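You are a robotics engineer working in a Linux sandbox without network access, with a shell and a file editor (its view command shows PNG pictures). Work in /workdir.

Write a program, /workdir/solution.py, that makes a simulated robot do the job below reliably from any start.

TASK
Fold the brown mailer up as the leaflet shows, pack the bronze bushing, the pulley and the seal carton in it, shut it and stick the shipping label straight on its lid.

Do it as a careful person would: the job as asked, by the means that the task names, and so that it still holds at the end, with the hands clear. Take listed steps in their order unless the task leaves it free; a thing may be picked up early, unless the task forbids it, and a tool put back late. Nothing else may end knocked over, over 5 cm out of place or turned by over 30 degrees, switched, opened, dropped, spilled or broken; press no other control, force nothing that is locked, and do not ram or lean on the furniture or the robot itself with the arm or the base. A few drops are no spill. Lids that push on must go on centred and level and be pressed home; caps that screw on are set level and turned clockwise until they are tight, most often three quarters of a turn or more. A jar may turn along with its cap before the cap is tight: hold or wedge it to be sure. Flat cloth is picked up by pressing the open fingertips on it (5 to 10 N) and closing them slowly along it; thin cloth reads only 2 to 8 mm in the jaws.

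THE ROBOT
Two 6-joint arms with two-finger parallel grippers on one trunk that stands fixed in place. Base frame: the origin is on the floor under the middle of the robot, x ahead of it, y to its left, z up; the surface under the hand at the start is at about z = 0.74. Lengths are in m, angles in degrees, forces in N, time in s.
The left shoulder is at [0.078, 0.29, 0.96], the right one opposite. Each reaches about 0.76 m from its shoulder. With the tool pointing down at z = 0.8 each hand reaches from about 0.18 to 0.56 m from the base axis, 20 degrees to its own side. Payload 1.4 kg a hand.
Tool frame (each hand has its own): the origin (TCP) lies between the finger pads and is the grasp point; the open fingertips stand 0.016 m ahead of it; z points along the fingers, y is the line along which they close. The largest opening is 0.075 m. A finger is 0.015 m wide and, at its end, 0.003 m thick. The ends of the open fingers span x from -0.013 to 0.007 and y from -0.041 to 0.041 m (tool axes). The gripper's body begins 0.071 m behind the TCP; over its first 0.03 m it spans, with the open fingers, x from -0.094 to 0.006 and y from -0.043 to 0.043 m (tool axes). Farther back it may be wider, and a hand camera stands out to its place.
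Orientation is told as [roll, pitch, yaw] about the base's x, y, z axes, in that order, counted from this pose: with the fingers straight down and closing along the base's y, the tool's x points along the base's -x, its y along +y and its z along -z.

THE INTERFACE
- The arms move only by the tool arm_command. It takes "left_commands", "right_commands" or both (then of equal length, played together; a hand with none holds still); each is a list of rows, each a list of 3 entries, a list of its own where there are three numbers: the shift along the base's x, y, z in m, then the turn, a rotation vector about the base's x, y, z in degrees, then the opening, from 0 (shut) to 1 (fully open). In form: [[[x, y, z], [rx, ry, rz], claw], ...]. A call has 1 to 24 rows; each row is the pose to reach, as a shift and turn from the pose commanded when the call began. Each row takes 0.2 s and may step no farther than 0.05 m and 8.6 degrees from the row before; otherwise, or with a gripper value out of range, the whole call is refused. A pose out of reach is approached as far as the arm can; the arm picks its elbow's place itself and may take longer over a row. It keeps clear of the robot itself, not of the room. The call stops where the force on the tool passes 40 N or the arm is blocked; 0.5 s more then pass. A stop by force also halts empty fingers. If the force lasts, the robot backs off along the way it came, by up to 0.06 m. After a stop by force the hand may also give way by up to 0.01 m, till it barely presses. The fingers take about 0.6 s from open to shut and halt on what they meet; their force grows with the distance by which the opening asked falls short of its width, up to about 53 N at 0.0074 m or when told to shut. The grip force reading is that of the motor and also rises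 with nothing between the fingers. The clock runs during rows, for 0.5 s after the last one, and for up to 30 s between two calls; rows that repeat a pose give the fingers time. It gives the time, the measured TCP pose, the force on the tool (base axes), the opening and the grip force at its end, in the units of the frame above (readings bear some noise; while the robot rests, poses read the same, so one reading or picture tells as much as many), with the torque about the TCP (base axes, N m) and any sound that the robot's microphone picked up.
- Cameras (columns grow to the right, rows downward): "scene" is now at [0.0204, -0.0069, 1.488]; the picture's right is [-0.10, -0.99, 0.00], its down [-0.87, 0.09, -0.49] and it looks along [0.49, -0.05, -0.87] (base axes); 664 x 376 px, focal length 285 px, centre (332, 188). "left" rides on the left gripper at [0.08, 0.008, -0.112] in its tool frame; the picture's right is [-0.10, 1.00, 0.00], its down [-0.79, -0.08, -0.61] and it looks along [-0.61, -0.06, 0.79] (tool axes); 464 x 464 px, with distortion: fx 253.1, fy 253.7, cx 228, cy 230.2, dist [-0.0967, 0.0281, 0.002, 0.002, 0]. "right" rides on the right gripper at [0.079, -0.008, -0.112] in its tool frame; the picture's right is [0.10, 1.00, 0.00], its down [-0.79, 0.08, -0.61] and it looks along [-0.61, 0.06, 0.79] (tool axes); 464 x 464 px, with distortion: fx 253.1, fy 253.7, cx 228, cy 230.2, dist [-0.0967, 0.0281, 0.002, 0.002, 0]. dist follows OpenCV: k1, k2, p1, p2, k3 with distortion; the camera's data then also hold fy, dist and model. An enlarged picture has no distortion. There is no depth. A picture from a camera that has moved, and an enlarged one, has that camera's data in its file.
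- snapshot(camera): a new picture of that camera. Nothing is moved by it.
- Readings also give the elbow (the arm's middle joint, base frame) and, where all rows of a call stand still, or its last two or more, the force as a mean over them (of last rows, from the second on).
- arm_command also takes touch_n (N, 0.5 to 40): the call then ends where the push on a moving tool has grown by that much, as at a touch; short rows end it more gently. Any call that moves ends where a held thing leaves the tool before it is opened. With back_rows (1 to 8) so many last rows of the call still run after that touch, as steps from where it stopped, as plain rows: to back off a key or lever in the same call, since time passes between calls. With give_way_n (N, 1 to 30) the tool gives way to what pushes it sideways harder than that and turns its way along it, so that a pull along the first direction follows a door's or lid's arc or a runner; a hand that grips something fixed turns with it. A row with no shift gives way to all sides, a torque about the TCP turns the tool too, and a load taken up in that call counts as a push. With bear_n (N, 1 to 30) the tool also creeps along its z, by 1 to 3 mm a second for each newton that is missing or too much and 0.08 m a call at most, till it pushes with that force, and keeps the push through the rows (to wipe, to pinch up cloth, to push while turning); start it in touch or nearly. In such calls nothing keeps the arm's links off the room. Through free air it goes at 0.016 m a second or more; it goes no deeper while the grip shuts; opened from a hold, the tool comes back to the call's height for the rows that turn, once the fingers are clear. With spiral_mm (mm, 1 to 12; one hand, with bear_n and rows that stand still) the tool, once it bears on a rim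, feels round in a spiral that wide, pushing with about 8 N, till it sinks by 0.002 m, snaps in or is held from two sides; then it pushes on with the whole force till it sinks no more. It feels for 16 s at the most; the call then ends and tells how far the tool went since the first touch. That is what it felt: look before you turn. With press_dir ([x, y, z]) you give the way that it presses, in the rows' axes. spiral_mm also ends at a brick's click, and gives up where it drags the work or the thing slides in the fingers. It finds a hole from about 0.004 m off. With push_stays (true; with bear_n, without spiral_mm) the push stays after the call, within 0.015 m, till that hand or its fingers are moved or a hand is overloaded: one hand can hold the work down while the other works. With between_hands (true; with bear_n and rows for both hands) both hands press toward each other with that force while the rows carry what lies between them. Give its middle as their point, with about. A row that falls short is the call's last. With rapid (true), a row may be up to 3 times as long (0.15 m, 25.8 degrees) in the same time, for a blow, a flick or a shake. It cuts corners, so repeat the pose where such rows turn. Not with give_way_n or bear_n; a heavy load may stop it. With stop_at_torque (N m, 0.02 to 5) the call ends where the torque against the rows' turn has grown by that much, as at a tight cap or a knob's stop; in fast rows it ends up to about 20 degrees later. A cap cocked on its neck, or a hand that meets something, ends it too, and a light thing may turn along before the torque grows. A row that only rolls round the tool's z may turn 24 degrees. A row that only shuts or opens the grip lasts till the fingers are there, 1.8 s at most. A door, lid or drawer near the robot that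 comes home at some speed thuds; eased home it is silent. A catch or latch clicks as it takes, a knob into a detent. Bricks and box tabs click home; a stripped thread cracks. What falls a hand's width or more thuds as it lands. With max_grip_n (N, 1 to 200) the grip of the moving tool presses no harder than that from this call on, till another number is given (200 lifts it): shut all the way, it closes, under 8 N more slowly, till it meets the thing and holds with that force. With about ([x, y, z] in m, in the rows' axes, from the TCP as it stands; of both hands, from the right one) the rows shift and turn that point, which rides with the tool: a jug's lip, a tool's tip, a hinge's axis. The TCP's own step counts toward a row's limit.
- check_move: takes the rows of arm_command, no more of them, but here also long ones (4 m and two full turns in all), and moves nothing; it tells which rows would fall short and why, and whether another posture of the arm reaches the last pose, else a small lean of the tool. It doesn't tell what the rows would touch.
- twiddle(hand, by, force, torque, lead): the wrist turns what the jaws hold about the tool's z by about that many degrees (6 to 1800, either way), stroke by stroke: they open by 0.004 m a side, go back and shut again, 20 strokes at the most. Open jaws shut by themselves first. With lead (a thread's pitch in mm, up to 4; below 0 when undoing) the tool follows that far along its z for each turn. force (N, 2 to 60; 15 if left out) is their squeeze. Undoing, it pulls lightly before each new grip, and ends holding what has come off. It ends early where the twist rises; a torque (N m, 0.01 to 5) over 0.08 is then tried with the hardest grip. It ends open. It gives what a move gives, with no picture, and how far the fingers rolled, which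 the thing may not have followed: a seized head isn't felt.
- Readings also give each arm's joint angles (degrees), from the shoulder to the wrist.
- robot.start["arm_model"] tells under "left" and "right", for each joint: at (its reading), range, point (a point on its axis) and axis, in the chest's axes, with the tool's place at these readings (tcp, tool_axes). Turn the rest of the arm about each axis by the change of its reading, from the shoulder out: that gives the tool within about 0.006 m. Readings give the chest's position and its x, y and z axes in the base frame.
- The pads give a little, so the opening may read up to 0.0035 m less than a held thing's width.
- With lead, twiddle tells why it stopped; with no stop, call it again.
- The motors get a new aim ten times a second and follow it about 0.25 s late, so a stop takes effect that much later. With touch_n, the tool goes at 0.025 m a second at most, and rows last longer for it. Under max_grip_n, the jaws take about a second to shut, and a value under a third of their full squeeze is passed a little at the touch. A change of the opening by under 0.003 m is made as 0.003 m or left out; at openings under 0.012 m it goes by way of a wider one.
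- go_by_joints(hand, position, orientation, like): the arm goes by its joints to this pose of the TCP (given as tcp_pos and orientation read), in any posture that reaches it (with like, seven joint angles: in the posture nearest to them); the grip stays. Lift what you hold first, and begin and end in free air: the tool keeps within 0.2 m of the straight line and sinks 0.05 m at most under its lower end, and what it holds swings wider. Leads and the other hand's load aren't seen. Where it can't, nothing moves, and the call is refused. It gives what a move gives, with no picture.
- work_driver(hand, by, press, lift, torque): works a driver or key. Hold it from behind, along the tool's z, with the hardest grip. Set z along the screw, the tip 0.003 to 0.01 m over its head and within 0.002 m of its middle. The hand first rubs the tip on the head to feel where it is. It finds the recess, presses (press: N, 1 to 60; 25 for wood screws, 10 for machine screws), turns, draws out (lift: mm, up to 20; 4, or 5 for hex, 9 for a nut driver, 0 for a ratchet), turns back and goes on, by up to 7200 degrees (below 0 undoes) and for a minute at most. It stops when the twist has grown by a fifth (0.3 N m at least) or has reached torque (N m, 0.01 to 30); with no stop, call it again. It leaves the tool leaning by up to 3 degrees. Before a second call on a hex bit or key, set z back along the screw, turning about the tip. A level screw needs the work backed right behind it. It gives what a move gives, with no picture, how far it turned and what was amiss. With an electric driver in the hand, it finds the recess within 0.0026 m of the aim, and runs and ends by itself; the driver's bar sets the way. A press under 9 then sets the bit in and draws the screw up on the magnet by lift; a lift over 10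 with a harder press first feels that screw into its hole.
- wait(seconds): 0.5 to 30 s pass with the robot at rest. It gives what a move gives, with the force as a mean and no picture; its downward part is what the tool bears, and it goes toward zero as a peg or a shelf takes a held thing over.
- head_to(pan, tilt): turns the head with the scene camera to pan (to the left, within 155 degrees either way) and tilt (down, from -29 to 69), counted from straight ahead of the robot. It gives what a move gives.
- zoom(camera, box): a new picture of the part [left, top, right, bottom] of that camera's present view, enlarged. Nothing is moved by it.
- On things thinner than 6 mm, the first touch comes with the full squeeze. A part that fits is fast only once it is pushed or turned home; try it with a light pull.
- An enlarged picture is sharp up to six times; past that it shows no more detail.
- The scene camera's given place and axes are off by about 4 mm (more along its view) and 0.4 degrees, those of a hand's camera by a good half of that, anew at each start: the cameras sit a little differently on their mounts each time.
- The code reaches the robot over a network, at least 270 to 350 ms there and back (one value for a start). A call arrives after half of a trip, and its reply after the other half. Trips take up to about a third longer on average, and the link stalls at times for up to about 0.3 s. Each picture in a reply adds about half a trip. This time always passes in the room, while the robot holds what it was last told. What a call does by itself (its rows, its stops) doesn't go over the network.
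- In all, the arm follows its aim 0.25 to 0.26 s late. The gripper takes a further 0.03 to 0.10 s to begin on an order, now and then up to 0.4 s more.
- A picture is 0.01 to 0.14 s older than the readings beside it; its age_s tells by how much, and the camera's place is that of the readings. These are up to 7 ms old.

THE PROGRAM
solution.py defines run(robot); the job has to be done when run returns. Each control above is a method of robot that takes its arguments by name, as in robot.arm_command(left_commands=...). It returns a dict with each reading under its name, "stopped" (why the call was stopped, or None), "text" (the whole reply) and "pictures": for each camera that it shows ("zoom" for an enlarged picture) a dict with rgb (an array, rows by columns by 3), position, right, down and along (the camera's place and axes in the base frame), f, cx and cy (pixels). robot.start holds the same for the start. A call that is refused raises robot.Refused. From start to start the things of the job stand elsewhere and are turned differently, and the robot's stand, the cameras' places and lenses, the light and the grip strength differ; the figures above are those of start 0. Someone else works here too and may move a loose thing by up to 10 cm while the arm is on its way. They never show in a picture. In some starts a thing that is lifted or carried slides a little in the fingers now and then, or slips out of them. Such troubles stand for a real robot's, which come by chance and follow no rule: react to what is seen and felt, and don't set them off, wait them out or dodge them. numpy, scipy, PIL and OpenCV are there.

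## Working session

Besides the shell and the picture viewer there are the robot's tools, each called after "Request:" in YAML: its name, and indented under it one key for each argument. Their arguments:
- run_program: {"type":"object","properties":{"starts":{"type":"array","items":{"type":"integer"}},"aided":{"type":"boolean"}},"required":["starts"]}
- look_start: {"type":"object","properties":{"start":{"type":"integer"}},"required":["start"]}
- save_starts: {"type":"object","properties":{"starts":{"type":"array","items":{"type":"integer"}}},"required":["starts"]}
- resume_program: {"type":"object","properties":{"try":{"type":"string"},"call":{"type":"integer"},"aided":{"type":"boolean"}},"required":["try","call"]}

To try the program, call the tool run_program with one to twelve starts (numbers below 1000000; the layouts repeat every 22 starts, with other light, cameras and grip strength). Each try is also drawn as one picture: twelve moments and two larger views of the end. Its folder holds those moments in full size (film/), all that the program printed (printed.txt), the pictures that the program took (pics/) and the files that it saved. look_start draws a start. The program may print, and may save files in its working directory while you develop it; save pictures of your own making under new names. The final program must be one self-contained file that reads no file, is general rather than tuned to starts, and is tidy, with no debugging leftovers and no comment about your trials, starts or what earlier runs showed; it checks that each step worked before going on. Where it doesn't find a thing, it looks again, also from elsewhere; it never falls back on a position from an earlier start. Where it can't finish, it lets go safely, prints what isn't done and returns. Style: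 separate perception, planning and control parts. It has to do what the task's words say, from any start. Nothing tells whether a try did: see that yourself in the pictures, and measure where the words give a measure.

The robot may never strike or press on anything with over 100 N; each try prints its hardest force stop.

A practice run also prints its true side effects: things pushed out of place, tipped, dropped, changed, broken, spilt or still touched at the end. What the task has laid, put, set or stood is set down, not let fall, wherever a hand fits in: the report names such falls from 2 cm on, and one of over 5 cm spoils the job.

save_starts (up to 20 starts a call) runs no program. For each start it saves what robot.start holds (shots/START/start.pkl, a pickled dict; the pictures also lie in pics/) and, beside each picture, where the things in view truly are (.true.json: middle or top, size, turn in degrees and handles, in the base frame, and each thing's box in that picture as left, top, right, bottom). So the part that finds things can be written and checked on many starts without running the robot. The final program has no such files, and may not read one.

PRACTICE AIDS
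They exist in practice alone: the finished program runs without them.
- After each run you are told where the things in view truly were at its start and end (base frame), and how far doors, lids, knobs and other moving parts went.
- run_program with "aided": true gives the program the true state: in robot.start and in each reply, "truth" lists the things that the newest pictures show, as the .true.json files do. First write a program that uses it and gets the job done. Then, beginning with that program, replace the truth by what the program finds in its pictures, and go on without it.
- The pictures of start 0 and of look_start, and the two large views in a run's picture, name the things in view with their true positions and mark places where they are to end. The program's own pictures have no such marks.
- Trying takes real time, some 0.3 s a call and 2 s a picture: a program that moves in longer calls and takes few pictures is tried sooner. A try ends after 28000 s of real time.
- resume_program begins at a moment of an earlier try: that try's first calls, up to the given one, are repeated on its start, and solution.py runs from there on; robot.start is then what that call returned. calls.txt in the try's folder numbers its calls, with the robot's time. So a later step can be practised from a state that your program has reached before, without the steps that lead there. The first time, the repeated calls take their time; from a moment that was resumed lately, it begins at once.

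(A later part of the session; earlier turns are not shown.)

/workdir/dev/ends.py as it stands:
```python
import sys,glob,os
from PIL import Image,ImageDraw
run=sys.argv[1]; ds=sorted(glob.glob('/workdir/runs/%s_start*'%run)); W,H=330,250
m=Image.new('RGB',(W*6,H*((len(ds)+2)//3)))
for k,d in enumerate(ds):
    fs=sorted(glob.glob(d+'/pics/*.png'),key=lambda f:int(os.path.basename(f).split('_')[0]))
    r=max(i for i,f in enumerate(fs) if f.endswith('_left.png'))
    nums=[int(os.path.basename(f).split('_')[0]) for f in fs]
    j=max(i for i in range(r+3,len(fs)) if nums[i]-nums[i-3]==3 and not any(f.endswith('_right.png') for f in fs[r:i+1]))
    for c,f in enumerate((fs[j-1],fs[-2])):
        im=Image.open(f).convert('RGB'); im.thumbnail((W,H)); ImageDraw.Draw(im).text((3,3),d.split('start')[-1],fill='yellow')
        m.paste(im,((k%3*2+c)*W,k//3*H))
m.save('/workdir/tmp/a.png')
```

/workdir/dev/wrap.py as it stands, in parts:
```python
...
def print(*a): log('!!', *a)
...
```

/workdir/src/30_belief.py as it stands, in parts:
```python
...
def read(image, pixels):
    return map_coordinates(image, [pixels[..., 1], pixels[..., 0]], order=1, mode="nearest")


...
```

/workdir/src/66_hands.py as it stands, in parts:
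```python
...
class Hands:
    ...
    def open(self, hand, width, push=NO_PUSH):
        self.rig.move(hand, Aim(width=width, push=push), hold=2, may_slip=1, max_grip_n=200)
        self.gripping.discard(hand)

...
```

View /workdir/tmp/a.png

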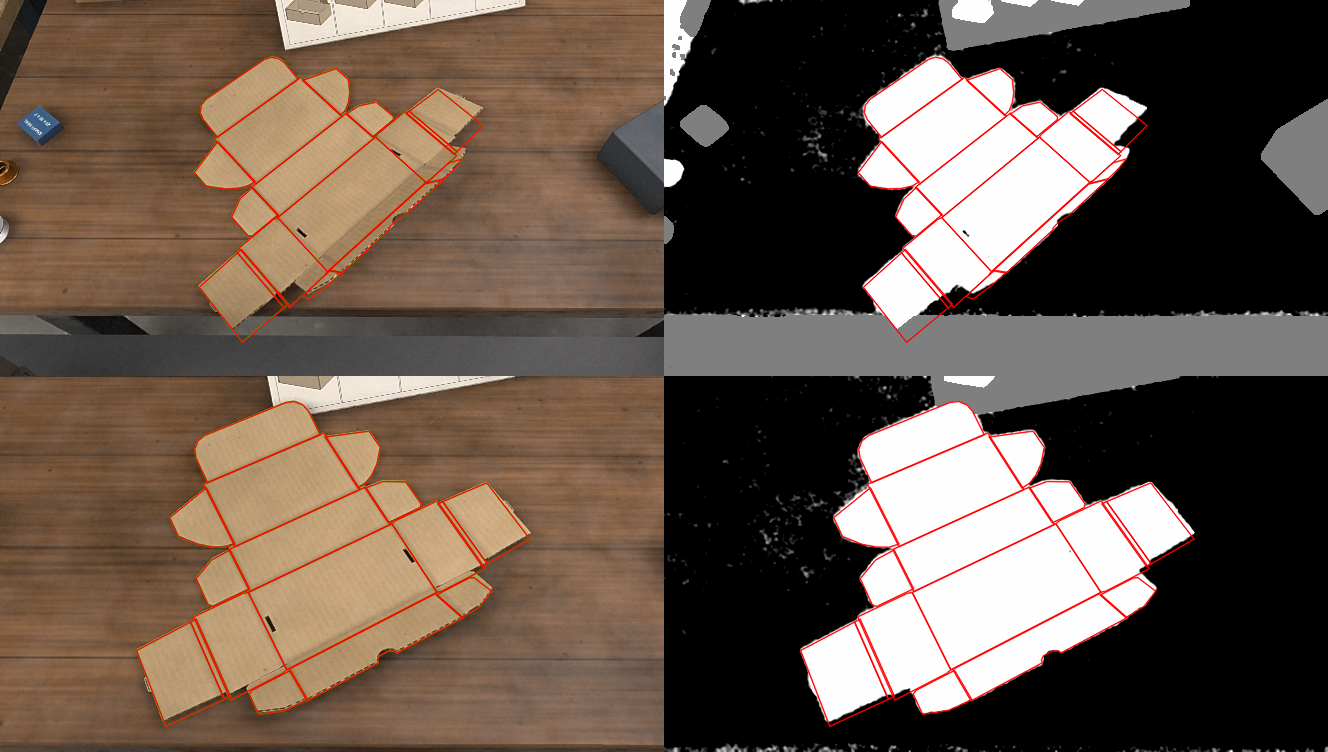

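```bash
cd /workdir; python3 - <<'EOF'
s=open('dev/ends.py').read()
s=s.replace("""    j=max(i for i in range(r+3,len(fs)) if nums[i]-nums[i-3]==3 and not any(f.endswith('_right.png') for f in fs[r:i+1]))
""","""    js=[i for i in range(r+3,len(fs)) if nums[i]-nums[i-3]==3 and not any(f.endswith('_right.png') for f in fs[r:i+1])]
    if not js: print(d,[os.path.basename(f) for f in fs[r:r+14]])
    j=max(js or [r+4])
""")
open('dev/ends.py','w').write(s)
EOF
python3 dev/ends.py 127
```

```text
/workdir/runs/127_start633 ['872_left.png', '883_zoom.png', '892_zoom.png', '893_zoom.png', '894_zoom.png', '896_zoom.png', '897_zoom.png', '900_zoom.png', '937_zoom.png', '938_zoom.png', '941_right.png', '955_zoom.png', '956_zoom.png', '958_zoom.png']
```

View /workdir/tmp/a.png

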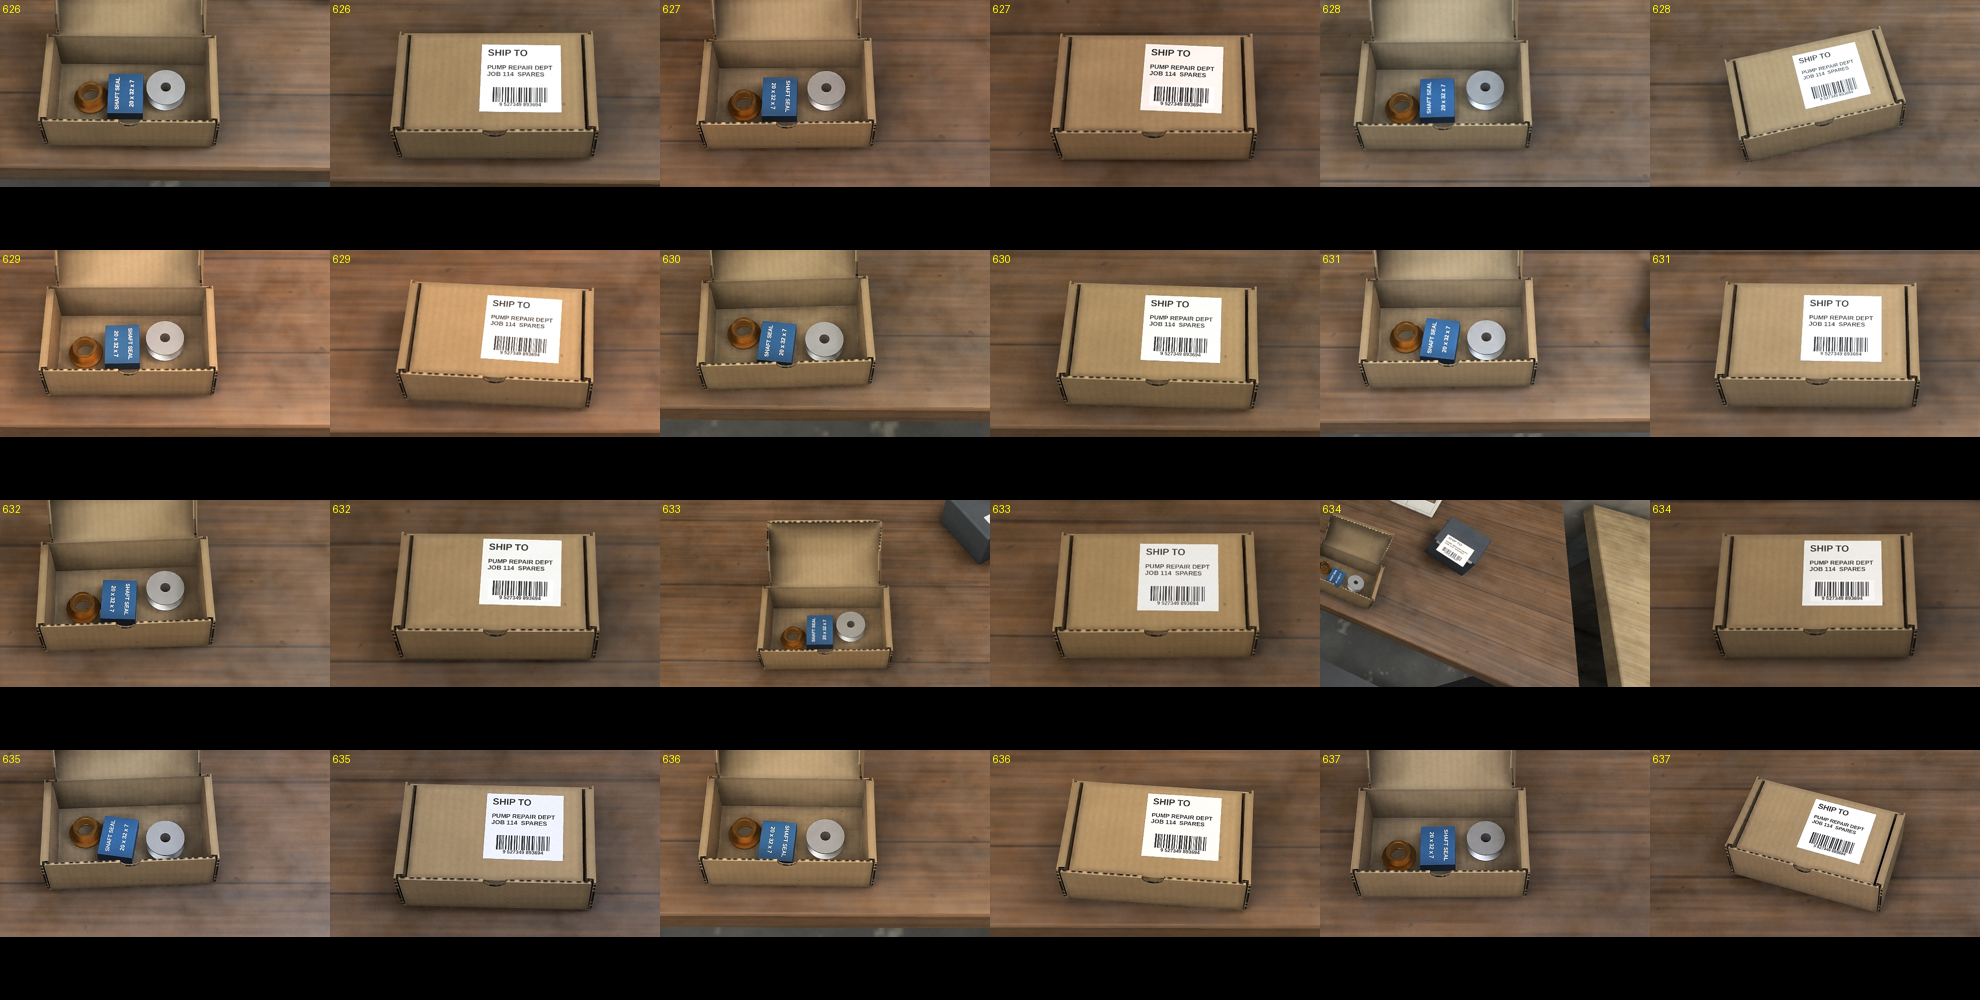

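Request:
run_program:
  starts: [638,639,640,641,642,643,644,645,646,647]

```text
start 638: the program ran to its end; ended at 2125 s after 888 calls; force stops 0; side effects: none; picture: runs/128_start638/film.png
truly, at the start (base frame, m): brown mailer middle [0.463, -0.066, 0.741], turned -105.0 degrees; bronze bushing middle [0.603, 0.104, 0.749], turned 174.0 degrees; brown mailer inside top [0.467, -0.067, 0.743], turned -105.0 degrees; pulley middle [0.301, 0.223, 0.748], turned 62.0 degrees; seal carton middle [0.385, 0.219, 0.748], turned -57.0 degrees; shipping label middle [0.402, -0.423, 0.815], turned -96.0 degrees; brown mailer left front ear middle [0.414, 0.064, 0.741], turned to -0.0 degrees (shut 90.0, open 0.0); brown mailer right front ear middle [0.355, -0.153, 0.741], turned to -0.0 degrees (shut 90.0, open 0.0); brown mailer left inner wall middle [0.514, 0.121, 0.741], turned to -0.0 degrees (shut 90.0, open 0.0); brown mailer left wall top middle [0.505, 0.088, 0.741], turned to -0.0 degrees (shut 90.0, open 0.0); brown mailer left outer wall middle [0.496, 0.055, 0.741], turned to -0.0 degrees (shut 90.0, open 0.0); brown mailer right outer wall middle [0.43, -0.187, 0.741], turned to -0.0 degrees (shut 90.0, open 0.0); brown mailer right wall top middle [0.421, -0.22, 0.741], turned to -0.0 degrees (shut 90.0, open 0.0); brown mailer front wall middle [0.383, -0.044, 0.741], turned to 0.0 degrees (shut 90.0, open 0.0); brown mailer right inner wall middle [0.412, -0.253, 0.741], turned to -0.0 degrees (shut 90.0, open 0.0); brown mailer left back ear middle [0.571, 0.021, 0.741], turned to 0.0 degrees (shut 90.0, open 0.0)
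truly, at the end (base frame, m): brown mailer middle [0.409, 0.027, 0.741], turned -93.0 degrees; bronze bushing middle [0.424, 0.08, 0.752], turned -127.0 degrees; shipping label middle [0.41, 0.008, 0.804], turned -93.0 degrees; label feeder middle [0.449, -0.428, 0.777], turned -96.0 degrees; brown mailer left wall top middle [0.414, 0.117, 0.805], turned to 80.4 degrees (shut 90.0, open 0.0)
truly, parts that move: brown mailer left front ear turns from 90 (shut) to 0 (open) degrees: -0 at the start, -78 to 172 on the way, 89.5 at the end; brown mailer right front ear turns from 90 (shut) to 0 (open) degrees: -0 at the start, -78 to 172 on the way, 89.5 at the end; brown mailer left inner wall turns from 90 (shut) to 0 (open) degrees: -0 at the start, -0.1 to 110.4 on the way, 98.9 at the end; brown mailer left wall top turns from 90 (shut) to 0 (open) degrees: -0 at the start, -0.8 to 98.2 on the way, 80.4 at the end; brown mailer left outer wall turns from 90 (shut) to 0 (open) degrees: -0 at the start, -0.1 to 90.6 on the way, 89.6 at the end; brown mailer right outer wall turns from 90 (shut) to 0 (open) degrees: -0 at the start, -0.1 to 90.6 on the way, 89.6 at the end; brown mailer right wall top turns from 90 (shut) to 0 (open) degrees: -0 at the start, -1 to 98.1 on the way, 80.6 at the end; brown mailer front wall turns from 90 (shut) to 0 (open) degrees: 0 at the start, 0 to 162.7 on the way, 89.3 at the end
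The mailer is folded, packed, shut and labelled.

start 639: the program ran to its end; ended at 2210 s after 985 calls; force stops 0; side effects: none; picture: runs/128_start639/film.png
truly, at the start (base frame, m): brown mailer middle [0.532, 0.1, 0.741], turned 131.0 degrees; bronze bushing middle [0.402, 0.443, 0.749], turned -126.0 degrees; brown mailer inside top [0.529, 0.097, 0.743], turned 131.0 degrees; pulley middle [0.413, 0.337, 0.748], turned 26.0 degrees; seal carton middle [0.616, 0.275, 0.748], turned -121.0 degrees; shipping label middle [0.575, -0.277, 0.815], turned -113.0 degrees; brown mailer tuck flap middle [0.351, -0.06, 0.741], turned to -0.0 degrees (shut 90.0, open 0.0); brown mailer right lid wing middle [0.339, 0.07, 0.741], turned to 0.0 degrees (shut 90.0, open 0.0); brown mailer lid middle [0.409, -0.009, 0.741], turned to -0.0 degrees (shut 90.0, open 0.0); brown mailer right inner wall middle [0.404, 0.245, 0.741], turned to -0.0 degrees (shut 90.0, open 0.0); brown mailer right back ear middle [0.396, 0.13, 0.741], turned to 0.0 degrees (shut 90.0, open 0.0); brown mailer right wall top middle [0.426, 0.22, 0.741], turned to -0.0 degrees (shut 90.0, open 0.0); brown mailer left lid wing middle [0.478, -0.088, 0.741], turned to 0.0 degrees (shut 90.0, open 0.0); brown mailer back wall middle [0.47, 0.045, 0.741], turned to -0.0 degrees (shut 90.0, open 0.0); brown mailer right outer wall middle [0.449, 0.194, 0.741], turned to -0.0 degrees (shut 90.0, open 0.0); brown mailer right front ear middle [0.519, 0.238, 0.741], turned to -0.0 degrees (shut 90.0, open 0.0)
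truly, at the end (base frame, m): brown mailer middle [0.398, 0.035, 0.741], turned -89.0 degrees; bronze bushing middle [0.392, 0.088, 0.752], turned -118.0 degrees; shipping label middle [0.403, 0.011, 0.804], turned -89.0 degrees; brown mailer left wall top middle [0.396, 0.125, 0.805], turned to 82.3 degrees (shut 90.0, open 0.0); brown mailer left outer wall middle [0.396, 0.128, 0.773], turned to 89.6 degrees (shut 90.0, open 0.0)
truly, parts that move: brown mailer tuck flap turns from 90 (shut) to 0 (open) degrees: -0 at the start, -0 to 135 on the way, 88.1 at the end; brown mailer right lid wing turns from 90 (shut) to 0 (open) degrees: 0 at the start, -0.1 to 172 on the way, 94.1 at the end; brown mailer lid turns from 90 (shut) to 0 (open) degrees: -0 at the start, -64.8 to 91.5 on the way, 91.5 at the end; brown mailer right inner wall turns from 90 (shut) to 0 (open) degrees: -0 at the start, -0 to 110.4 on the way, 96.1 at the end; brown mailer right back ear turns from 90 (shut) to 0 (open) degrees: 0 at the start, -39 to 172 on the way, 89.5 at the end; brown mailer right wall top turns from 90 (shut) to 0 (open) degrees: -0 at the start, -0.7 to 98.2 on the way, 83.2 at the end; brown mailer left lid wing turns from 90 (shut) to 0 (open) degrees: 0 at the start, 0 to 172 on the way, 93.9 at the end; brown mailer back wall turns from 90 (shut) to 0 (open) degrees: -0 at the start, -0 to 158.4 on the way, 91.1 at the end
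The mailer is folded, packed, shut and labelled.

start 640: the program ran to its end; ended at 1321 s after 540 calls; force stops 1, the hardest at 40 N; side effects: none; picture: runs/128_start640/film.png
truly, at the start (base frame, m): brown mailer middle [0.478, 0.126, 0.741], turned -74.0 degrees; bronze bushing middle [0.454, 0.378, 0.749], turned 12.0 degrees; brown mailer inside top [0.482, 0.127, 0.743], turned -74.0 degrees; pulley middle [0.49, 0.513, 0.748], turned -51.0 degrees; seal carton middle [0.612, 0.481, 0.748], turned -83.0 degrees; shipping label middle [0.601, -0.25, 0.815], turned -85.0 degrees; brown mailer left inner wall middle [0.424, 0.312, 0.741], turned to -0.0 degrees (shut 90.0, open 0.0); brown mailer left wall top middle [0.434, 0.279, 0.741], turned to -0.0 degrees (shut 90.0, open 0.0); brown mailer right front ear middle [0.431, -0.005, 0.741], turned to -0.0 degrees (shut 90.0, open 0.0); brown mailer front wall middle [0.399, 0.103, 0.741], turned to 0.0 degrees (shut 90.0, open 0.0); brown mailer left outer wall middle [0.443, 0.246, 0.741], turned to -0.0 degrees (shut 90.0, open 0.0); brown mailer left front ear middle [0.368, 0.211, 0.741], turned to -0.0 degrees (shut 90.0, open 0.0); brown mailer left back ear middle [0.525, 0.257, 0.741], turned to 0.0 degrees (shut 90.0, open 0.0); brown mailer right outer wall middle [0.513, 0.006, 0.741], turned to -0.0 degrees (shut 90.0, open 0.0); brown mailer right wall top middle [0.523, -0.028, 0.741], turned to -0.0 degrees (shut 90.0, open 0.0); brown mailer right inner wall middle [0.532, -0.06, 0.741], turned to -0.0 degrees (shut 90.0, open 0.0)
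truly, at the end (base frame, m): brown mailer middle [0.379, 0.381, 0.081], turned -58.0 degrees; bronze bushing middle [0.526, 0.397, 0.749], turned 12.0 degrees; brown mailer inside top [0.376, 0.379, 0.083], turned -58.0 degrees; pulley middle [0.49, 0.513, 0.748], turned -51.0 degrees; seal carton middle [0.404, 0.531, 0.748], turned 17.0 degrees; shipping label middle [0.601, -0.25, 0.815], turned -85.0 degrees
truly, parts that move: brown mailer left inner wall turns from 90 (shut) to 0 (open) degrees: -0 at the start, -0 to 36.4 on the way, 13.4 at the end; brown mailer left wall top turns from 90 (shut) to 0 (open) degrees: -0 at the start, -0.3 to 0.7 on the way, -0.3 at the end; brown mailer right front ear turns from 90 (shut) to 0 (open) degrees: -0 at the start, -77.6 to 172 on the way, 89.5 at the end; brown mailer front wall turns from 90 (shut) to 0 (open) degrees: 0 at the start, 0 to 162.6 on the way, 89.9 at the end; brown mailer left outer wall turns from 90 (shut) to 0 (open) degrees: -0 at the start, -0.5 to 0.9 on the way, -0.3 at the end; brown mailer left front ear turns from 90 (shut) to 0 (open) degrees: -0 at the start, -77.6 to 172 on the way, 94.5 at the end; brown mailer left back ear turns from 90 (shut) to 0 (open) degrees: 0 at the start, -59.2 to 171.8 on the way, 90.5 at the end; brown mailer right outer wall turns from 90 (shut) to 0 (open) degrees: -0 at the start, -0.1 to 90.6 on the way, 89.6 at the end
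Trouble with the right side wall: stopped in row 4 (left hand): the force on the tool passed its limit at 40 N (the readings are from after the stop); the commanded pose is now the measured one
Trouble with the left side wall: the mailer does not look as it should
Stopped: the mailer does not look as it should. Not done: rolling the side walls, folding the tuck flap and the wings, packing the parts, shutting the lid, sticking the label on.

start 641: the program ran to its end; ended at 2039 s after 882 calls; force stops 0; side effects: none; picture: runs/128_start641/film.png
truly, at the start (base frame, m): brown mailer middle [0.338, -0.002, 0.741], turned -105.0 degrees; bronze bushing middle [0.548, 0.393, 0.749], turned -131.0 degrees; brown mailer inside top [0.342, -0.003, 0.743], turned -105.0 degrees; pulley middle [0.503, 0.249, 0.748], turned -151.0 degrees; seal carton middle [0.418, 0.375, 0.748], turned 86.0 degrees; shipping label middle [0.408, -0.379, 0.815], turned -92.0 degrees; brown mailer right front ear middle [0.23, -0.089, 0.741], turned to -0.0 degrees (shut 90.0, open 0.0); brown mailer right outer wall middle [0.305, -0.122, 0.741], turned to -0.0 degrees (shut 90.0, open 0.0); brown mailer front wall middle [0.258, 0.02, 0.741], turned to 0.0 degrees (shut 90.0, open 0.0); brown mailer right wall top middle [0.296, -0.156, 0.741], turned to -0.0 degrees (shut 90.0, open 0.0); brown mailer right inner wall middle [0.287, -0.188, 0.741], turned to -0.0 degrees (shut 90.0, open 0.0); brown mailer right back ear middle [0.387, -0.132, 0.741], turned to 0.0 degrees (shut 90.0, open 0.0); brown mailer back wall middle [0.418, -0.023, 0.741], turned to -0.0 degrees (shut 90.0, open 0.0); brown mailer left front ear middle [0.289, 0.129, 0.741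], turned to -0.0 degrees (shut 90.0, open 0.0); brown mailer left outer wall middle [0.371, 0.119, 0.741], turned to -0.0 degrees (shut 90.0, open 0.0); brown mailer right lid wing middle [0.469, -0.146, 0.741], turned to 0.0 degrees (shut 90.0, open 0.0)
truly, at the end (base frame, m): brown mailer middle [0.399, 0.037, 0.741], turned -89.0 degrees; bronze bushing middle [0.396, 0.091, 0.752], turned -124.0 degrees; shipping label middle [0.405, 0.013, 0.804], turned -90.0 degrees; label feeder middle [0.456, -0.38, 0.777], turned -92.0 degrees; brown mailer left wall top middle [0.397, 0.127, 0.805], turned to 80.5 degrees (shut 90.0, open 0.0); brown mailer left outer wall middle [0.397, 0.131, 0.773], turned to 89.6 degrees (shut 90.0, open 0.0); brown mailer left inner wall middle [0.397, 0.124, 0.775], turned to 98.7 degrees (shut 90.0, open 0.0); brown mailer left lid wing middle [0.398, 0.118, 0.779], turned to 94.0 degrees (shut 90.0, open 0.0)
truly, parts that move: brown mailer right front ear turns from 90 (shut) to 0 (open) degrees: -0 at the start, -78.4 to 172 on the way, 89.5 at the end; brown mailer right outer wall turns from 90 (shut) to 0 (open) degrees: -0 at the start, -0.1 to 90.6 on the way, 89.6 at the end; brown mailer front wall turns from 90 (shut) to 0 (open) degrees: 0 at the start, 0 to 162.8 on the way, 89.3 at the end; brown mailer right wall top turns from 90 (shut) to 0 (open) degrees: -0 at the start, -0 to 98.6 on the way, 81.4 at the end; brown mailer right inner wall turns from 90 (shut) to 0 (open) degrees: -0 at the start, -0.1 to 110.8 on the way, 97.9 at the end; brown mailer right back ear turns from 90 (shut) to 0 (open) degrees: 0 at the start, -68.9 to 172 on the way, 89.5 at the end; brown mailer back wall turns from 90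 (shut) to 0 (open) degrees: -0 at the start, -0 to 158.2 on the way, 91.1 at the end; brown mailer left front ear turns from 90 (shut) to 0 (open) degrees: -0 at the start, -78.4 to 172 on the way, 89.5 at the end
The mailer is folded, packed, shut and labelled.

start 642: the program ran to its end; ended at 2099 s after 885 calls; force stops 0; side effects: none; picture: runs/128_start642/film.png
truly, at the start (base frame, m): brown mailer middle [0.361, 0.098, 0.741], turned -127.0 degrees; bronze bushing middle [0.416, 0.391, 0.749], turned 8.0 degrees; brown mailer inside top [0.364, 0.095, 0.743], turned -127.0 degrees; pulley middle [0.605, 0.334, 0.748], turned 37.0 degrees; seal carton middle [0.317, 0.54, 0.748], turned 86.0 degrees; shipping label middle [0.507, -0.196, 0.815], turned -69.0 degrees; brown mailer right outer wall middle [0.286, -0.002, 0.741], turned to -0.0 degrees (shut 90.0, open 0.0); brown mailer right wall top middle [0.265, -0.03, 0.741], turned to -0.0 degrees (shut 90.0, open 0.0); brown mailer right inner wall middle [0.245, -0.058, 0.741], turned to -0.0 degrees (shut 90.0, open 0.0); brown mailer right front ear middle [0.228, 0.056, 0.741], turned to -0.0 degrees (shut 90.0, open 0.0); brown mailer right back ear middle [0.359, -0.041, 0.741], turned to 0.0 degrees (shut 90.0, open 0.0); brown mailer front wall middle [0.294, 0.147, 0.741], turned to 0.0 degrees (shut 90.0, open 0.0); brown mailer back wall middle [0.427, 0.048, 0.741], turned to -0.0 degrees (shut 90.0, open 0.0); brown mailer right lid wing middle [0.429, -0.085, 0.741], turned to 0.0 degrees (shut 90.0, open 0.0); brown mailer lid middle [0.492, -0.001, 0.741], turned to -0.0 degrees (shut 90.0, open 0.0); brown mailer left front ear middle [0.363, 0.237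, 0.741], turned to -0.0 degrees (shut 90.0, open 0.0)
truly, at the end (base frame, m): brown mailer middle [0.416, 0.027, 0.741], turned -96.0 degrees; bronze bushing middle [0.423, 0.08, 0.752], turned 10.0 degrees; shipping label middle [0.42, 0.006, 0.804], turned -97.0 degrees; brown mailer left wall top middle [0.426, 0.117, 0.805], turned to 80.1 degrees (shut 90.0, open 0.0)
truly, parts that move: brown mailer right outer wall turns from 90 (shut) to 0 (open) degrees: -0 at the start, -0.1 to 90.6 on the way, 89.6 at the end; brown mailer right wall top turns from 90 (shut) to 0 (open) degrees: -0 at the start, -0 to 98.7 on the way, 81.5 at the end; brown mailer right inner wall turns from 90 (shut) to 0 (open) degrees: -0 at the start, -0 to 109.8 on the way, 97.8 at the end; brown mailer right front ear turns from 90 (shut) to 0 (open) degrees: -0 at the start, -78.1 to 172 on the way, 89.5 at the end; brown mailer right back ear turns from 90 (shut) to 0 (open) degrees: 0 at the start, -37.1 to 172 on the way, 89.5 at the end; brown mailer front wall turns from 90 (shut) to 0 (open) degrees: 0 at the start, 0 to 162.8 on the way, 89.3 at the end; brown mailer back wall turns from 90 (shut) to 0 (open) degrees: -0 at the start, -0.1 to 157.4 on the way, 91.1 at the end; brown mailer right lid wing turns from 90 (shut) to 0 (open) degrees: 0 at the start, 0 to 172 on the way, 96.5 at the end
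The mailer is folded, packed, shut and labelled.

start 643: the program ran to its end; ended at 2040 s after 912 calls; force stops 1, the hardest at 125 N; side effects: mp label is still touched; picture: runs/128_start643/film.png
truly, at the start (base frame, m): brown mailer middle [0.353, 0.16, 0.741], turned -91.0 degrees; bronze bushing middle [0.293, 0.471, 0.749], turned 61.0 degrees; brown mailer inside top [0.357, 0.16, 0.743], turned -91.0 degrees; pulley middle [0.457, 0.446, 0.748], turned 45.0 degrees; seal carton middle [0.604, 0.356, 0.748], turned 109.0 degrees; shipping label middle [0.375, -0.267, 0.815], turned -94.0 degrees; brown mailer left front ear middle [0.274, 0.275, 0.741], turned to -0.0 degrees (shut 90.0, open 0.0); label feeder middle [0.423, -0.27, 0.777], turned -94.0 degrees; brown mailer left outer wall middle [0.356, 0.285, 0.741], turned to -0.0 degrees (shut 90.0, open 0.0); brown mailer left wall top middle [0.357, 0.32, 0.741], turned to -0.0 degrees (shut 90.0, open 0.0); brown mailer left inner wall middle [0.358, 0.354, 0.741], turned to -0.0 degrees (shut 90.0, open 0.0); brown mailer front wall middle [0.27, 0.162, 0.741], turned to 0.0 degrees (shut 90.0, open 0.0); brown mailer left back ear middle [0.437, 0.271, 0.741], turned to 0.0 degrees (shut 90.0, open 0.0); brown mailer back wall middle [0.436, 0.158, 0.741], turned to -0.0 degrees (shut 90.0, open 0.0); brown mailer right front ear middle [0.269, 0.05, 0.741], turned to -0.0 degrees (shut 90.0, open 0.0); brown mailer left lid wing middle [0.52, 0.261, 0.741], turned to 0.0 degrees (shut 90.0, open 0.0)
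truly, at the end (base frame, m): brown mailer middle [0.408, 0.028, 0.741], turned -89.0 degrees; bronze bushing middle [0.42, 0.081, 0.752], turned 41.0 degrees; shipping label middle [0.268, -0.494, 0.922], turned 160.0 degrees; label feeder middle [0.437, -0.267, 0.777], turned -95.0 degrees; brown mailer left wall top middle [0.406, 0.118, 0.805], turned to 81.6 degrees (shut 90.0, open 0.0); brown mailer left front ear middle [0.376, 0.117, 0.772], turned to 89.5 degrees (shut 90.0, open 0.0)
truly, parts that move: brown mailer left front ear turns from 90 (shut) to 0 (open) degrees: -0 at the start, -78.7 to 172 on the way, 89.5 at the end; brown mailer left outer wall turns from 90 (shut) to 0 (open) degrees: -0 at the start, -0.1 to 90.6 on the way, 89.6 at the end; brown mailer left wall top turns from 90 (shut) to 0 (open) degrees: -0 at the start, -1.1 to 98 on the way, 81.6 at the end; brown mailer left inner wall turns from 90 (shut) to 0 (open) degrees: -0 at the start, -0.1 to 105.8 on the way, 97.6 at the end; brown mailer front wall turns from 90 (shut) to 0 (open) degrees: 0 at the start, 0 to 162.9 on the way, 89.2 at the end; brown mailer left back ear turns from 90 (shut) to 0 (open) degrees: 0 at the start, -65.4 to 172 on the way, 89.5 at the end; brown mailer back wall turns from 90 (shut) to 0 (open) degrees: -0 at the start, -0.1 to 158.4 on the way, 91.2 at the end; brown mailer right front ear turns from 90 (shut) to 0 (open) degrees: -0 at the start, -78.7 to 172 on the way, 89.5 at the end
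Trouble with the left side wall: the left hand is held up
Trouble with taking the label: stopped in row 5 (right hand): the force on the tool passed its limit at 125 N (the readings are from after the stop); the commanded pose is now the measured one
Trouble with taking the label: the right hand has no room for its work
Trouble with taking the label: the right hand has no room for its work
Trouble with taking the label: the right hand has no room for its work
Trouble with taking the label: the right hand has no room for its work
Stopped: taking the label did not come right. Not done: sticking the label on.

start 644: the program ran to its end; ended at 2123 s after 918 calls; force stops 0; side effects: none; picture: runs/128_start644/film.png
truly, at the start (base frame, m): brown mailer middle [0.545, 0.022, 0.741], turned 80.0 degrees; bronze bushing middle [0.336, 0.26, 0.749], turned -6.0 degrees; brown mailer inside top [0.541, 0.022, 0.743], turned 80.0 degrees; pulley middle [0.624, 0.362, 0.748], turned 3.0 degrees; seal carton middle [0.437, 0.252, 0.748], turned 59.0 degrees; shipping label middle [0.448, -0.389, 0.815], turned -59.0 degrees; brown mailer left lid wing middle [0.365, -0.054, 0.741], turned to 0.0 degrees (shut 90.0, open 0.0); brown mailer left back ear middle [0.446, -0.075, 0.741], turned to 0.0 degrees (shut 90.0, open 0.0); brown mailer tuck flap middle [0.307, 0.063, 0.741], turned to -0.0 degrees (shut 90.0, open 0.0); brown mailer lid middle [0.383, 0.05, 0.741], turned to -0.0 degrees (shut 90.0, open 0.0); brown mailer back wall middle [0.463, 0.036, 0.741], turned to -0.0 degrees (shut 90.0, open 0.0); brown mailer left wall top middle [0.518, -0.136, 0.741], turned to -0.0 degrees (shut 90.0, open 0.0); brown mailer left outer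 wall middle [0.524, -0.102, 0.741], turned to -0.0 degrees (shut 90.0, open 0.0); brown mailer left inner wall middle [0.512, -0.169, 0.741], turned to -0.0 degrees (shut 90.0, open 0.0); brown mailer right lid wing middle [0.401, 0.153, 0.741], turned to 0.0 degrees (shut 90.0, open 0.0); brown mailer right back ear middle [0.484, 0.146, 0.741], turned to 0.0 degrees (shut 90.0, open 0.0)
truly, at the end (base frame, m): brown mailer middle [0.427, 0.032, 0.741], turned -79.0 degrees; bronze bushing middle [0.424, 0.088, 0.752], turned 40.0 degrees; shipping label middle [0.433, 0.009, 0.804], turned -79.0 degrees; label feeder middle [0.489, -0.364, 0.777], turned -59.0 degrees; brown mailer left wall top middle [0.411, 0.121, 0.805], turned to 82.2 degrees (shut 90.0, open 0.0)
truly, parts that move: brown mailer left lid wing turns from 90 (shut) to 0 (open) degrees: 0 at the start, 0 to 172 on the way, 93.5 at the end; brown mailer left back ear turns from 90 (shut) to 0 (open) degrees: 0 at the start, -66.1 to 172 on the way, 89.5 at the end; brown mailer tuck flap turns from 90 (shut) to 0 (open) degrees: -0 at the start, -0 to 136.7 on the way, 88.1 at the end; brown mailer lid turns from 90 (shut) to 0 (open) degrees: -0 at the start, -66.6 to 91.5 on the way, 91.5 at the end; brown mailer back wall turns from 90 (shut) to 0 (open) degrees: -0 at the start, -0.1 to 158.9 on the way, 91.1 at the end; brown mailer left wall top turns from 90 (shut) to 0 (open) degrees: -0 at the start, -0.9 to 98 on the way, 82.2 at the end; brown mailer left outer wall turns from 90 (shut) to 0 (open) degrees: -0 at the start, -0.1 to 90.6 on the way, 89.6 at the end; brown mailer left inner wall turns from 90 (shut) to 0 (open) degrees: -0 at the start, -0.1 to 110.8 on the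 way, 97.1 at the end
The mailer is folded, packed, shut and labelled.

start 645: the program ran to its end; ended at 2309 s after 1000 calls; force stops 1, the hardest at 40 N; side effects: none; picture: runs/128_start645/film.png
truly, at the start (base frame, m): brown mailer middle [0.376, -0.055, 0.742], turned -75.0 degrees; bronze bushing middle [0.508, 0.3, 0.749], turned -97.0 degrees; brown mailer inside top [0.38, -0.054, 0.743], turned -75.0 degrees; pulley middle [0.475, 0.395, 0.748], turned 72.0 degrees; seal carton middle [0.588, 0.158, 0.748], turned 143.0 degrees; shipping label middle [0.365, -0.341, 0.815], turned -98.0 degrees; brown mailer front wall middle [0.296, -0.077, 0.742], turned to -0.0 degrees (shut 90.0, open 0.0); brown mailer left inner wall middle [0.326, 0.132, 0.742], turned to 0.0 degrees (shut 90.0, open 0.0); brown mailer left wall top middle [0.335, 0.099, 0.742], turned to 0.0 degrees (shut 90.0, open 0.0); brown mailer right front ear middle [0.326, -0.185, 0.742], turned to -0.0 degrees (shut 90.0, open 0.0); brown mailer right outer wall middle [0.408, -0.176, 0.742], turned to 0.0 degrees (shut 90.0, open 0.0); brown mailer left outer wall middle [0.344, 0.066, 0.742], turned to -0.0 degrees (shut 90.0, open 0.0); brown mailer left back ear middle [0.426, 0.075, 0.742], turned to 0.0 degrees (shut 90.0, open 0.0); brown mailer left front ear middle [0.268, 0.033, 0.742], turned to -0.0 degrees (shut 90.0, open 0.0); brown mailer right wall top middle [0.417, -0.21, 0.742], turned to -0.0 degrees (shut 90.0, open 0.0); brown mailer back wall middle [0.456, -0.034, 0.741], turned to 0.0 degrees (shut 90.0, open 0.0)
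truly, at the end (base frame, m): brown mailer middle [0.406, 0.032, 0.741], turned -90.0 degrees; bronze bushing middle [0.401, 0.083, 0.752], turned -77.0 degrees; shipping label middle [0.409, 0.009, 0.804], turned -91.0 degrees; label feeder middle [0.412, -0.347, 0.777], turned -98.0 degrees; brown mailer left wall top middle [0.406, 0.122, 0.805], turned to 81.7 degrees (shut 90.0, open 0.0); brown mailer left outer wall middle [0.406, 0.125, 0.773], turned to 89.6 degrees (shut 90.0, open 0.0)
truly, parts that move: brown mailer front wall turns from 90 (shut) to 0 (open) degrees: -0 at the start, -0 to 163.1 on the way, 89.2 at the end; brown mailer left inner wall turns from 90 (shut) to 0 (open) degrees: 0 at the start, 0 to 110.5 on the way, 97.6 at the end; brown mailer left wall top turns from 90 (shut) to 0 (open) degrees: 0 at the start, -0.4 to 98 on the way, 81.7 at the end; brown mailer right front ear turns from 90 (shut) to 0 (open) degrees: -0 at the start, -78.8 to 172 on the way, 89.5 at the end; brown mailer right outer wall turns from 90 (shut) to 0 (open) degrees: 0 at the start, -0.1 to 90.6 on the way, 89.6 at the end; brown mailer left outer wall turns from 90 (shut) to 0 (open) degrees: -0 at the start, -0.1 to 90.6 on the way, 89.6 at the end; brown mailer left back ear turns from 90 (shut) to 0 (open) degrees: 0 at the start, -61.1 to 172 on the way, 89.5 at the end; brown mailer left front ear turns from 90 (shut) to 0 (open) degrees: -0 at the start, -78.8 to 172 on the way, 89.5 at the end
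Trouble with the front wall: stopped in row 12 (left hand): the force on the tool passed its limit at 40 N (the readings are from after the stop); the commanded pose is now the measured one
Trouble with the left side wall: the left hand is held up
The mailer is folded, packed, shut and labelled.

start 646: the program ran to its end; ended at 2094 s after 909 calls; force stops 0; side effects: none; picture: runs/128_start646/film.png
truly, at the start (base frame, m): brown mailer middle [0.4, 0.041, 0.741], turned -87.0 degrees; bronze bushing middle [0.482, 0.262, 0.749], turned 91.0 degrees; brown mailer inside top [0.404, 0.042, 0.743], turned -87.0 degrees; pulley middle [0.33, 0.369, 0.748], turned -67.0 degrees; seal carton middle [0.437, 0.341, 0.748], turned 1.0 degrees; shipping label middle [0.413, -0.282, 0.815], turned -88.0 degrees; brown mailer left inner wall middle [0.388, 0.235, 0.741], turned to -0.0 degrees (shut 90.0, open 0.0); brown mailer left wall top middle [0.39, 0.201, 0.741], turned to -0.0 degrees (shut 90.0, open 0.0); brown mailer left front ear middle [0.312, 0.149, 0.741], turned to -0.0 degrees (shut 90.0, open 0.0); label feeder middle [0.461, -0.28, 0.777], turned -88.0 degrees; brown mailer left outer wall middle [0.393, 0.166, 0.741], turned to -0.0 degrees (shut 90.0, open 0.0); brown mailer left back ear middle [0.475, 0.159, 0.741], turned to 0.0 degrees (shut 90.0, open 0.0); brown mailer front wall middle [0.317, 0.037, 0.741], turned to 0.0 degrees (shut 90.0, open 0.0); brown mailer back wall middle [0.483, 0.046, 0.741], turned to -0.0 degrees (shut 90.0, open 0.0); brown mailer left lid wing middle [0.558, 0.156, 0.741], turned to 0.0 degrees (shut 90.0, open 0.0); brown mailer right inner wall middle [0.411, -0.152, 0.741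], turned to -0.0 degrees (shut 90.0, open 0.0)
truly, at the end (base frame, m): brown mailer middle [0.393, 0.03, 0.741], turned -91.0 degrees; bronze bushing middle [0.413, 0.079, 0.752], turned 88.0 degrees; shipping label middle [0.402, 0.005, 0.804], turned -91.0 degrees; label feeder middle [0.461, -0.28, 0.777], turned -88.0 degrees; brown mailer left wall top middle [0.395, 0.121, 0.805], turned to 81.2 degrees (shut 90.0, open 0.0); brown mailer left outer wall middle [0.395, 0.124, 0.773], turned to 89.6 degrees (shut 90.0, open 0.0)
truly, parts that move: brown mailer left inner wall turns from 90 (shut) to 0 (open) degrees: -0 at the start, -0.1 to 106.7 on the way, 98 at the end; brown mailer left wall top turns from 90 (shut) to 0 (open) degrees: -0 at the start, -0.4 to 98.2 on the way, 81.2 at the end; brown mailer left front ear turns from 90 (shut) to 0 (open) degrees: -0 at the start, -78.8 to 172 on the way, 89.5 at the end; brown mailer left outer wall turns from 90 (shut) to 0 (open) degrees: -0 at the start, -0.1 to 90.6 on the way, 89.6 at the end; brown mailer left back ear turns from 90 (shut) to 0 (open) degrees: 0 at the start, -64.3 to 172 on the way, 89.5 at the end; brown mailer front wall turns from 90 (shut) to 0 (open) degrees: 0 at the start, 0 to 163.2 on the way, 89.3 at the end; brown mailer back wall turns from 90 (shut) to 0 (open) degrees: -0 at the start, -0 to 158.5 on the way, 91.1 at the end; brown mailer left lid wing turns from 90 (shut) to 0 (open) degrees: 0 at the start, -0.4 to 172 on the way, 94.5 at the end
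The mailer is folded, packed, shut and labelled.

start 647: the program ran to its end; ended at 2102 s after 897 calls; force stops 0; side effects: none; picture: runs/128_start647/film.png
truly, at the start (base frame, m): brown mailer middle [0.39, -0.023, 0.741], turned -106.0 degrees; bronze bushing middle [0.387, 0.231, 0.749], turned 57.0 degrees; brown mailer inside top [0.394, -0.024, 0.743], turned -106.0 degrees; pulley middle [0.388, 0.328, 0.748], turned -35.0 degrees; seal carton middle [0.594, 0.126, 0.748], turned -97.0 degrees; shipping label middle [0.584, -0.354, 0.815], turned -116.0 degrees; brown mailer right front ear middle [0.28, -0.108, 0.741], turned to -0.0 degrees (shut 90.0, open 0.0); brown mailer right outer wall middle [0.355, -0.143, 0.741], turned to -0.0 degrees (shut 90.0, open 0.0); brown mailer right wall top middle [0.345, -0.177, 0.741], turned to -0.0 degrees (shut 90.0, open 0.0); brown mailer right inner wall middle [0.336, -0.209, 0.741], turned to -0.0 degrees (shut 90.0, open 0.0); brown mailer front wall middle [0.311, 0.0, 0.741], turned to 0.0 degrees (shut 90.0, open 0.0); brown mailer right back ear middle [0.437, -0.154, 0.741], turned to 0.0 degrees (shut 90.0, open 0.0); brown mailer back wall middle [0.47, -0.047, 0.741], turned to -0.0 degrees (shut 90.0, open 0.0); brown mailer left front ear middle [0.344, 0.108, 0.741], turned to -0.0 degrees (shut 90.0, open 0.0); brown mailer right lid wing middle [0.518, -0.17, 0.741], turned to 0.0 degrees (shut 90.0, open 0.0); brown mailer left wall top middle [0.435, 0.13, 0.741], turned to -0.0 degrees (shut 90.0, open 0.0)
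truly, at the end (base frame, m): brown mailer middle [0.407, 0.024, 0.741], turned -92.0 degrees; bronze bushing middle [0.407, 0.078, 0.752], turned 89.0 degrees; shipping label middle [0.41, 0.002, 0.804], turned -91.0 degrees; label feeder middle [0.628, -0.375, 0.777], turned -116.0 degrees; brown mailer left wall top middle [0.41, 0.114, 0.805], turned to 81.1 degrees (shut 90.0, open 0.0)
truly, parts that move: brown mailer right front ear turns from 90 (shut) to 0 (open) degrees: -0 at the start, -78.3 to 172 on the way, 89.5 at the end; brown mailer right outer wall turns from 90 (shut) to 0 (open) degrees: -0 at the start, -0.1 to 90.6 on the way, 89.6 at the end; brown mailer right wall top turns from 90 (shut) to 0 (open) degrees: -0 at the start, -0.6 to 98.3 on the way, 80.8 at the end; brown mailer right inner wall turns from 90 (shut) to 0 (open) degrees: -0 at the start, -0 to 110.5 on the way, 98.5 at the end; brown mailer front wall turns from 90 (shut) to 0 (open) degrees: 0 at the start, 0 to 162.8 on the way, 89.3 at the end; brown mailer right back ear turns from 90 (shut) to 0 (open) degrees: 0 at the start, -67.8 to 166.4 on the way, 89.5 at the end; brown mailer back wall turns from 90 (shut) to 0 (open) degrees: -0 at the start, -0 to 157.9 on the way, 91.1 at the end; brown mailer left front ear turns from 90 (shut) to 0 (open) degrees: -0 at the start, -78.3 to 172 on the way, 89.5 at the end
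The mailer is folded, packed, shut and labelled.
```

```bash
cd /workdir && ls runs | grep '^128' && cat runs/128_start640/printed.txt | tail -30 && cat runs/128_start643/printed.txt | tail -30; ls runs/128_start643 runs/128_start643/pics | tail -40
```

```text
128_start638
128_start639
128_start640
128_start641
128_start642
128_start643
128_start644
128_start645
128_start646
128_start647
Trouble with the right side wall: stopped in row 4 (left hand): the force on the tool passed its limit at 40 N (the readings are from after the stop); the commanded pose is now the measured one
Trouble with the left side wall: the mailer does not look as it should
Stopped: the mailer does not look as it should. Not done: rolling the side walls, folding the tuck flap and the wings, packing the parts, shutting the lid, sticking the label on.
Trouble with the left side wall: the left hand is held up
Trouble with taking the label: stopped in row 5 (right hand): the force on the tool passed its limit at 125 N (the readings are from after the stop); the commanded pose is now the measured one
Trouble with taking the label: the right hand has no room for its work
Trouble with taking the label: the right hand has no room for its work
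Trouble with taking the label: the right hand has no room for its work
Trouble with taking the label: the right hand has no room for its work
Stopped: taking the label did not come right. Not done: sticking the label on.
936_zoom.json
936_zoom.png
937_zoom.json
937_zoom.png
939_scene.json
939_scene.png
946_zoom.json
946_zoom.png
947_zoom.json
947_zoom.png
948_zoom.json
948_zoom.png
949_zoom.json
949_zoom.png
950_zoom.json
950_zoom.png
951_zoom.json
951_zoom.png
952_zoom.json
952_zoom.png
953_zoom.json
953_zoom.png
955_scene.json
955_scene.png
956_zoom.json
956_zoom.png
957_zoom.json
957_zoom.png
958_zoom.json
958_zoom.png
959_zoom.json
959_zoom.png
960_zoom.json
960_zoom.png
961_zoom.json
961_zoom.png
963_scene.json
963_scene.png
970_zoom.json
970_zoom.png
```

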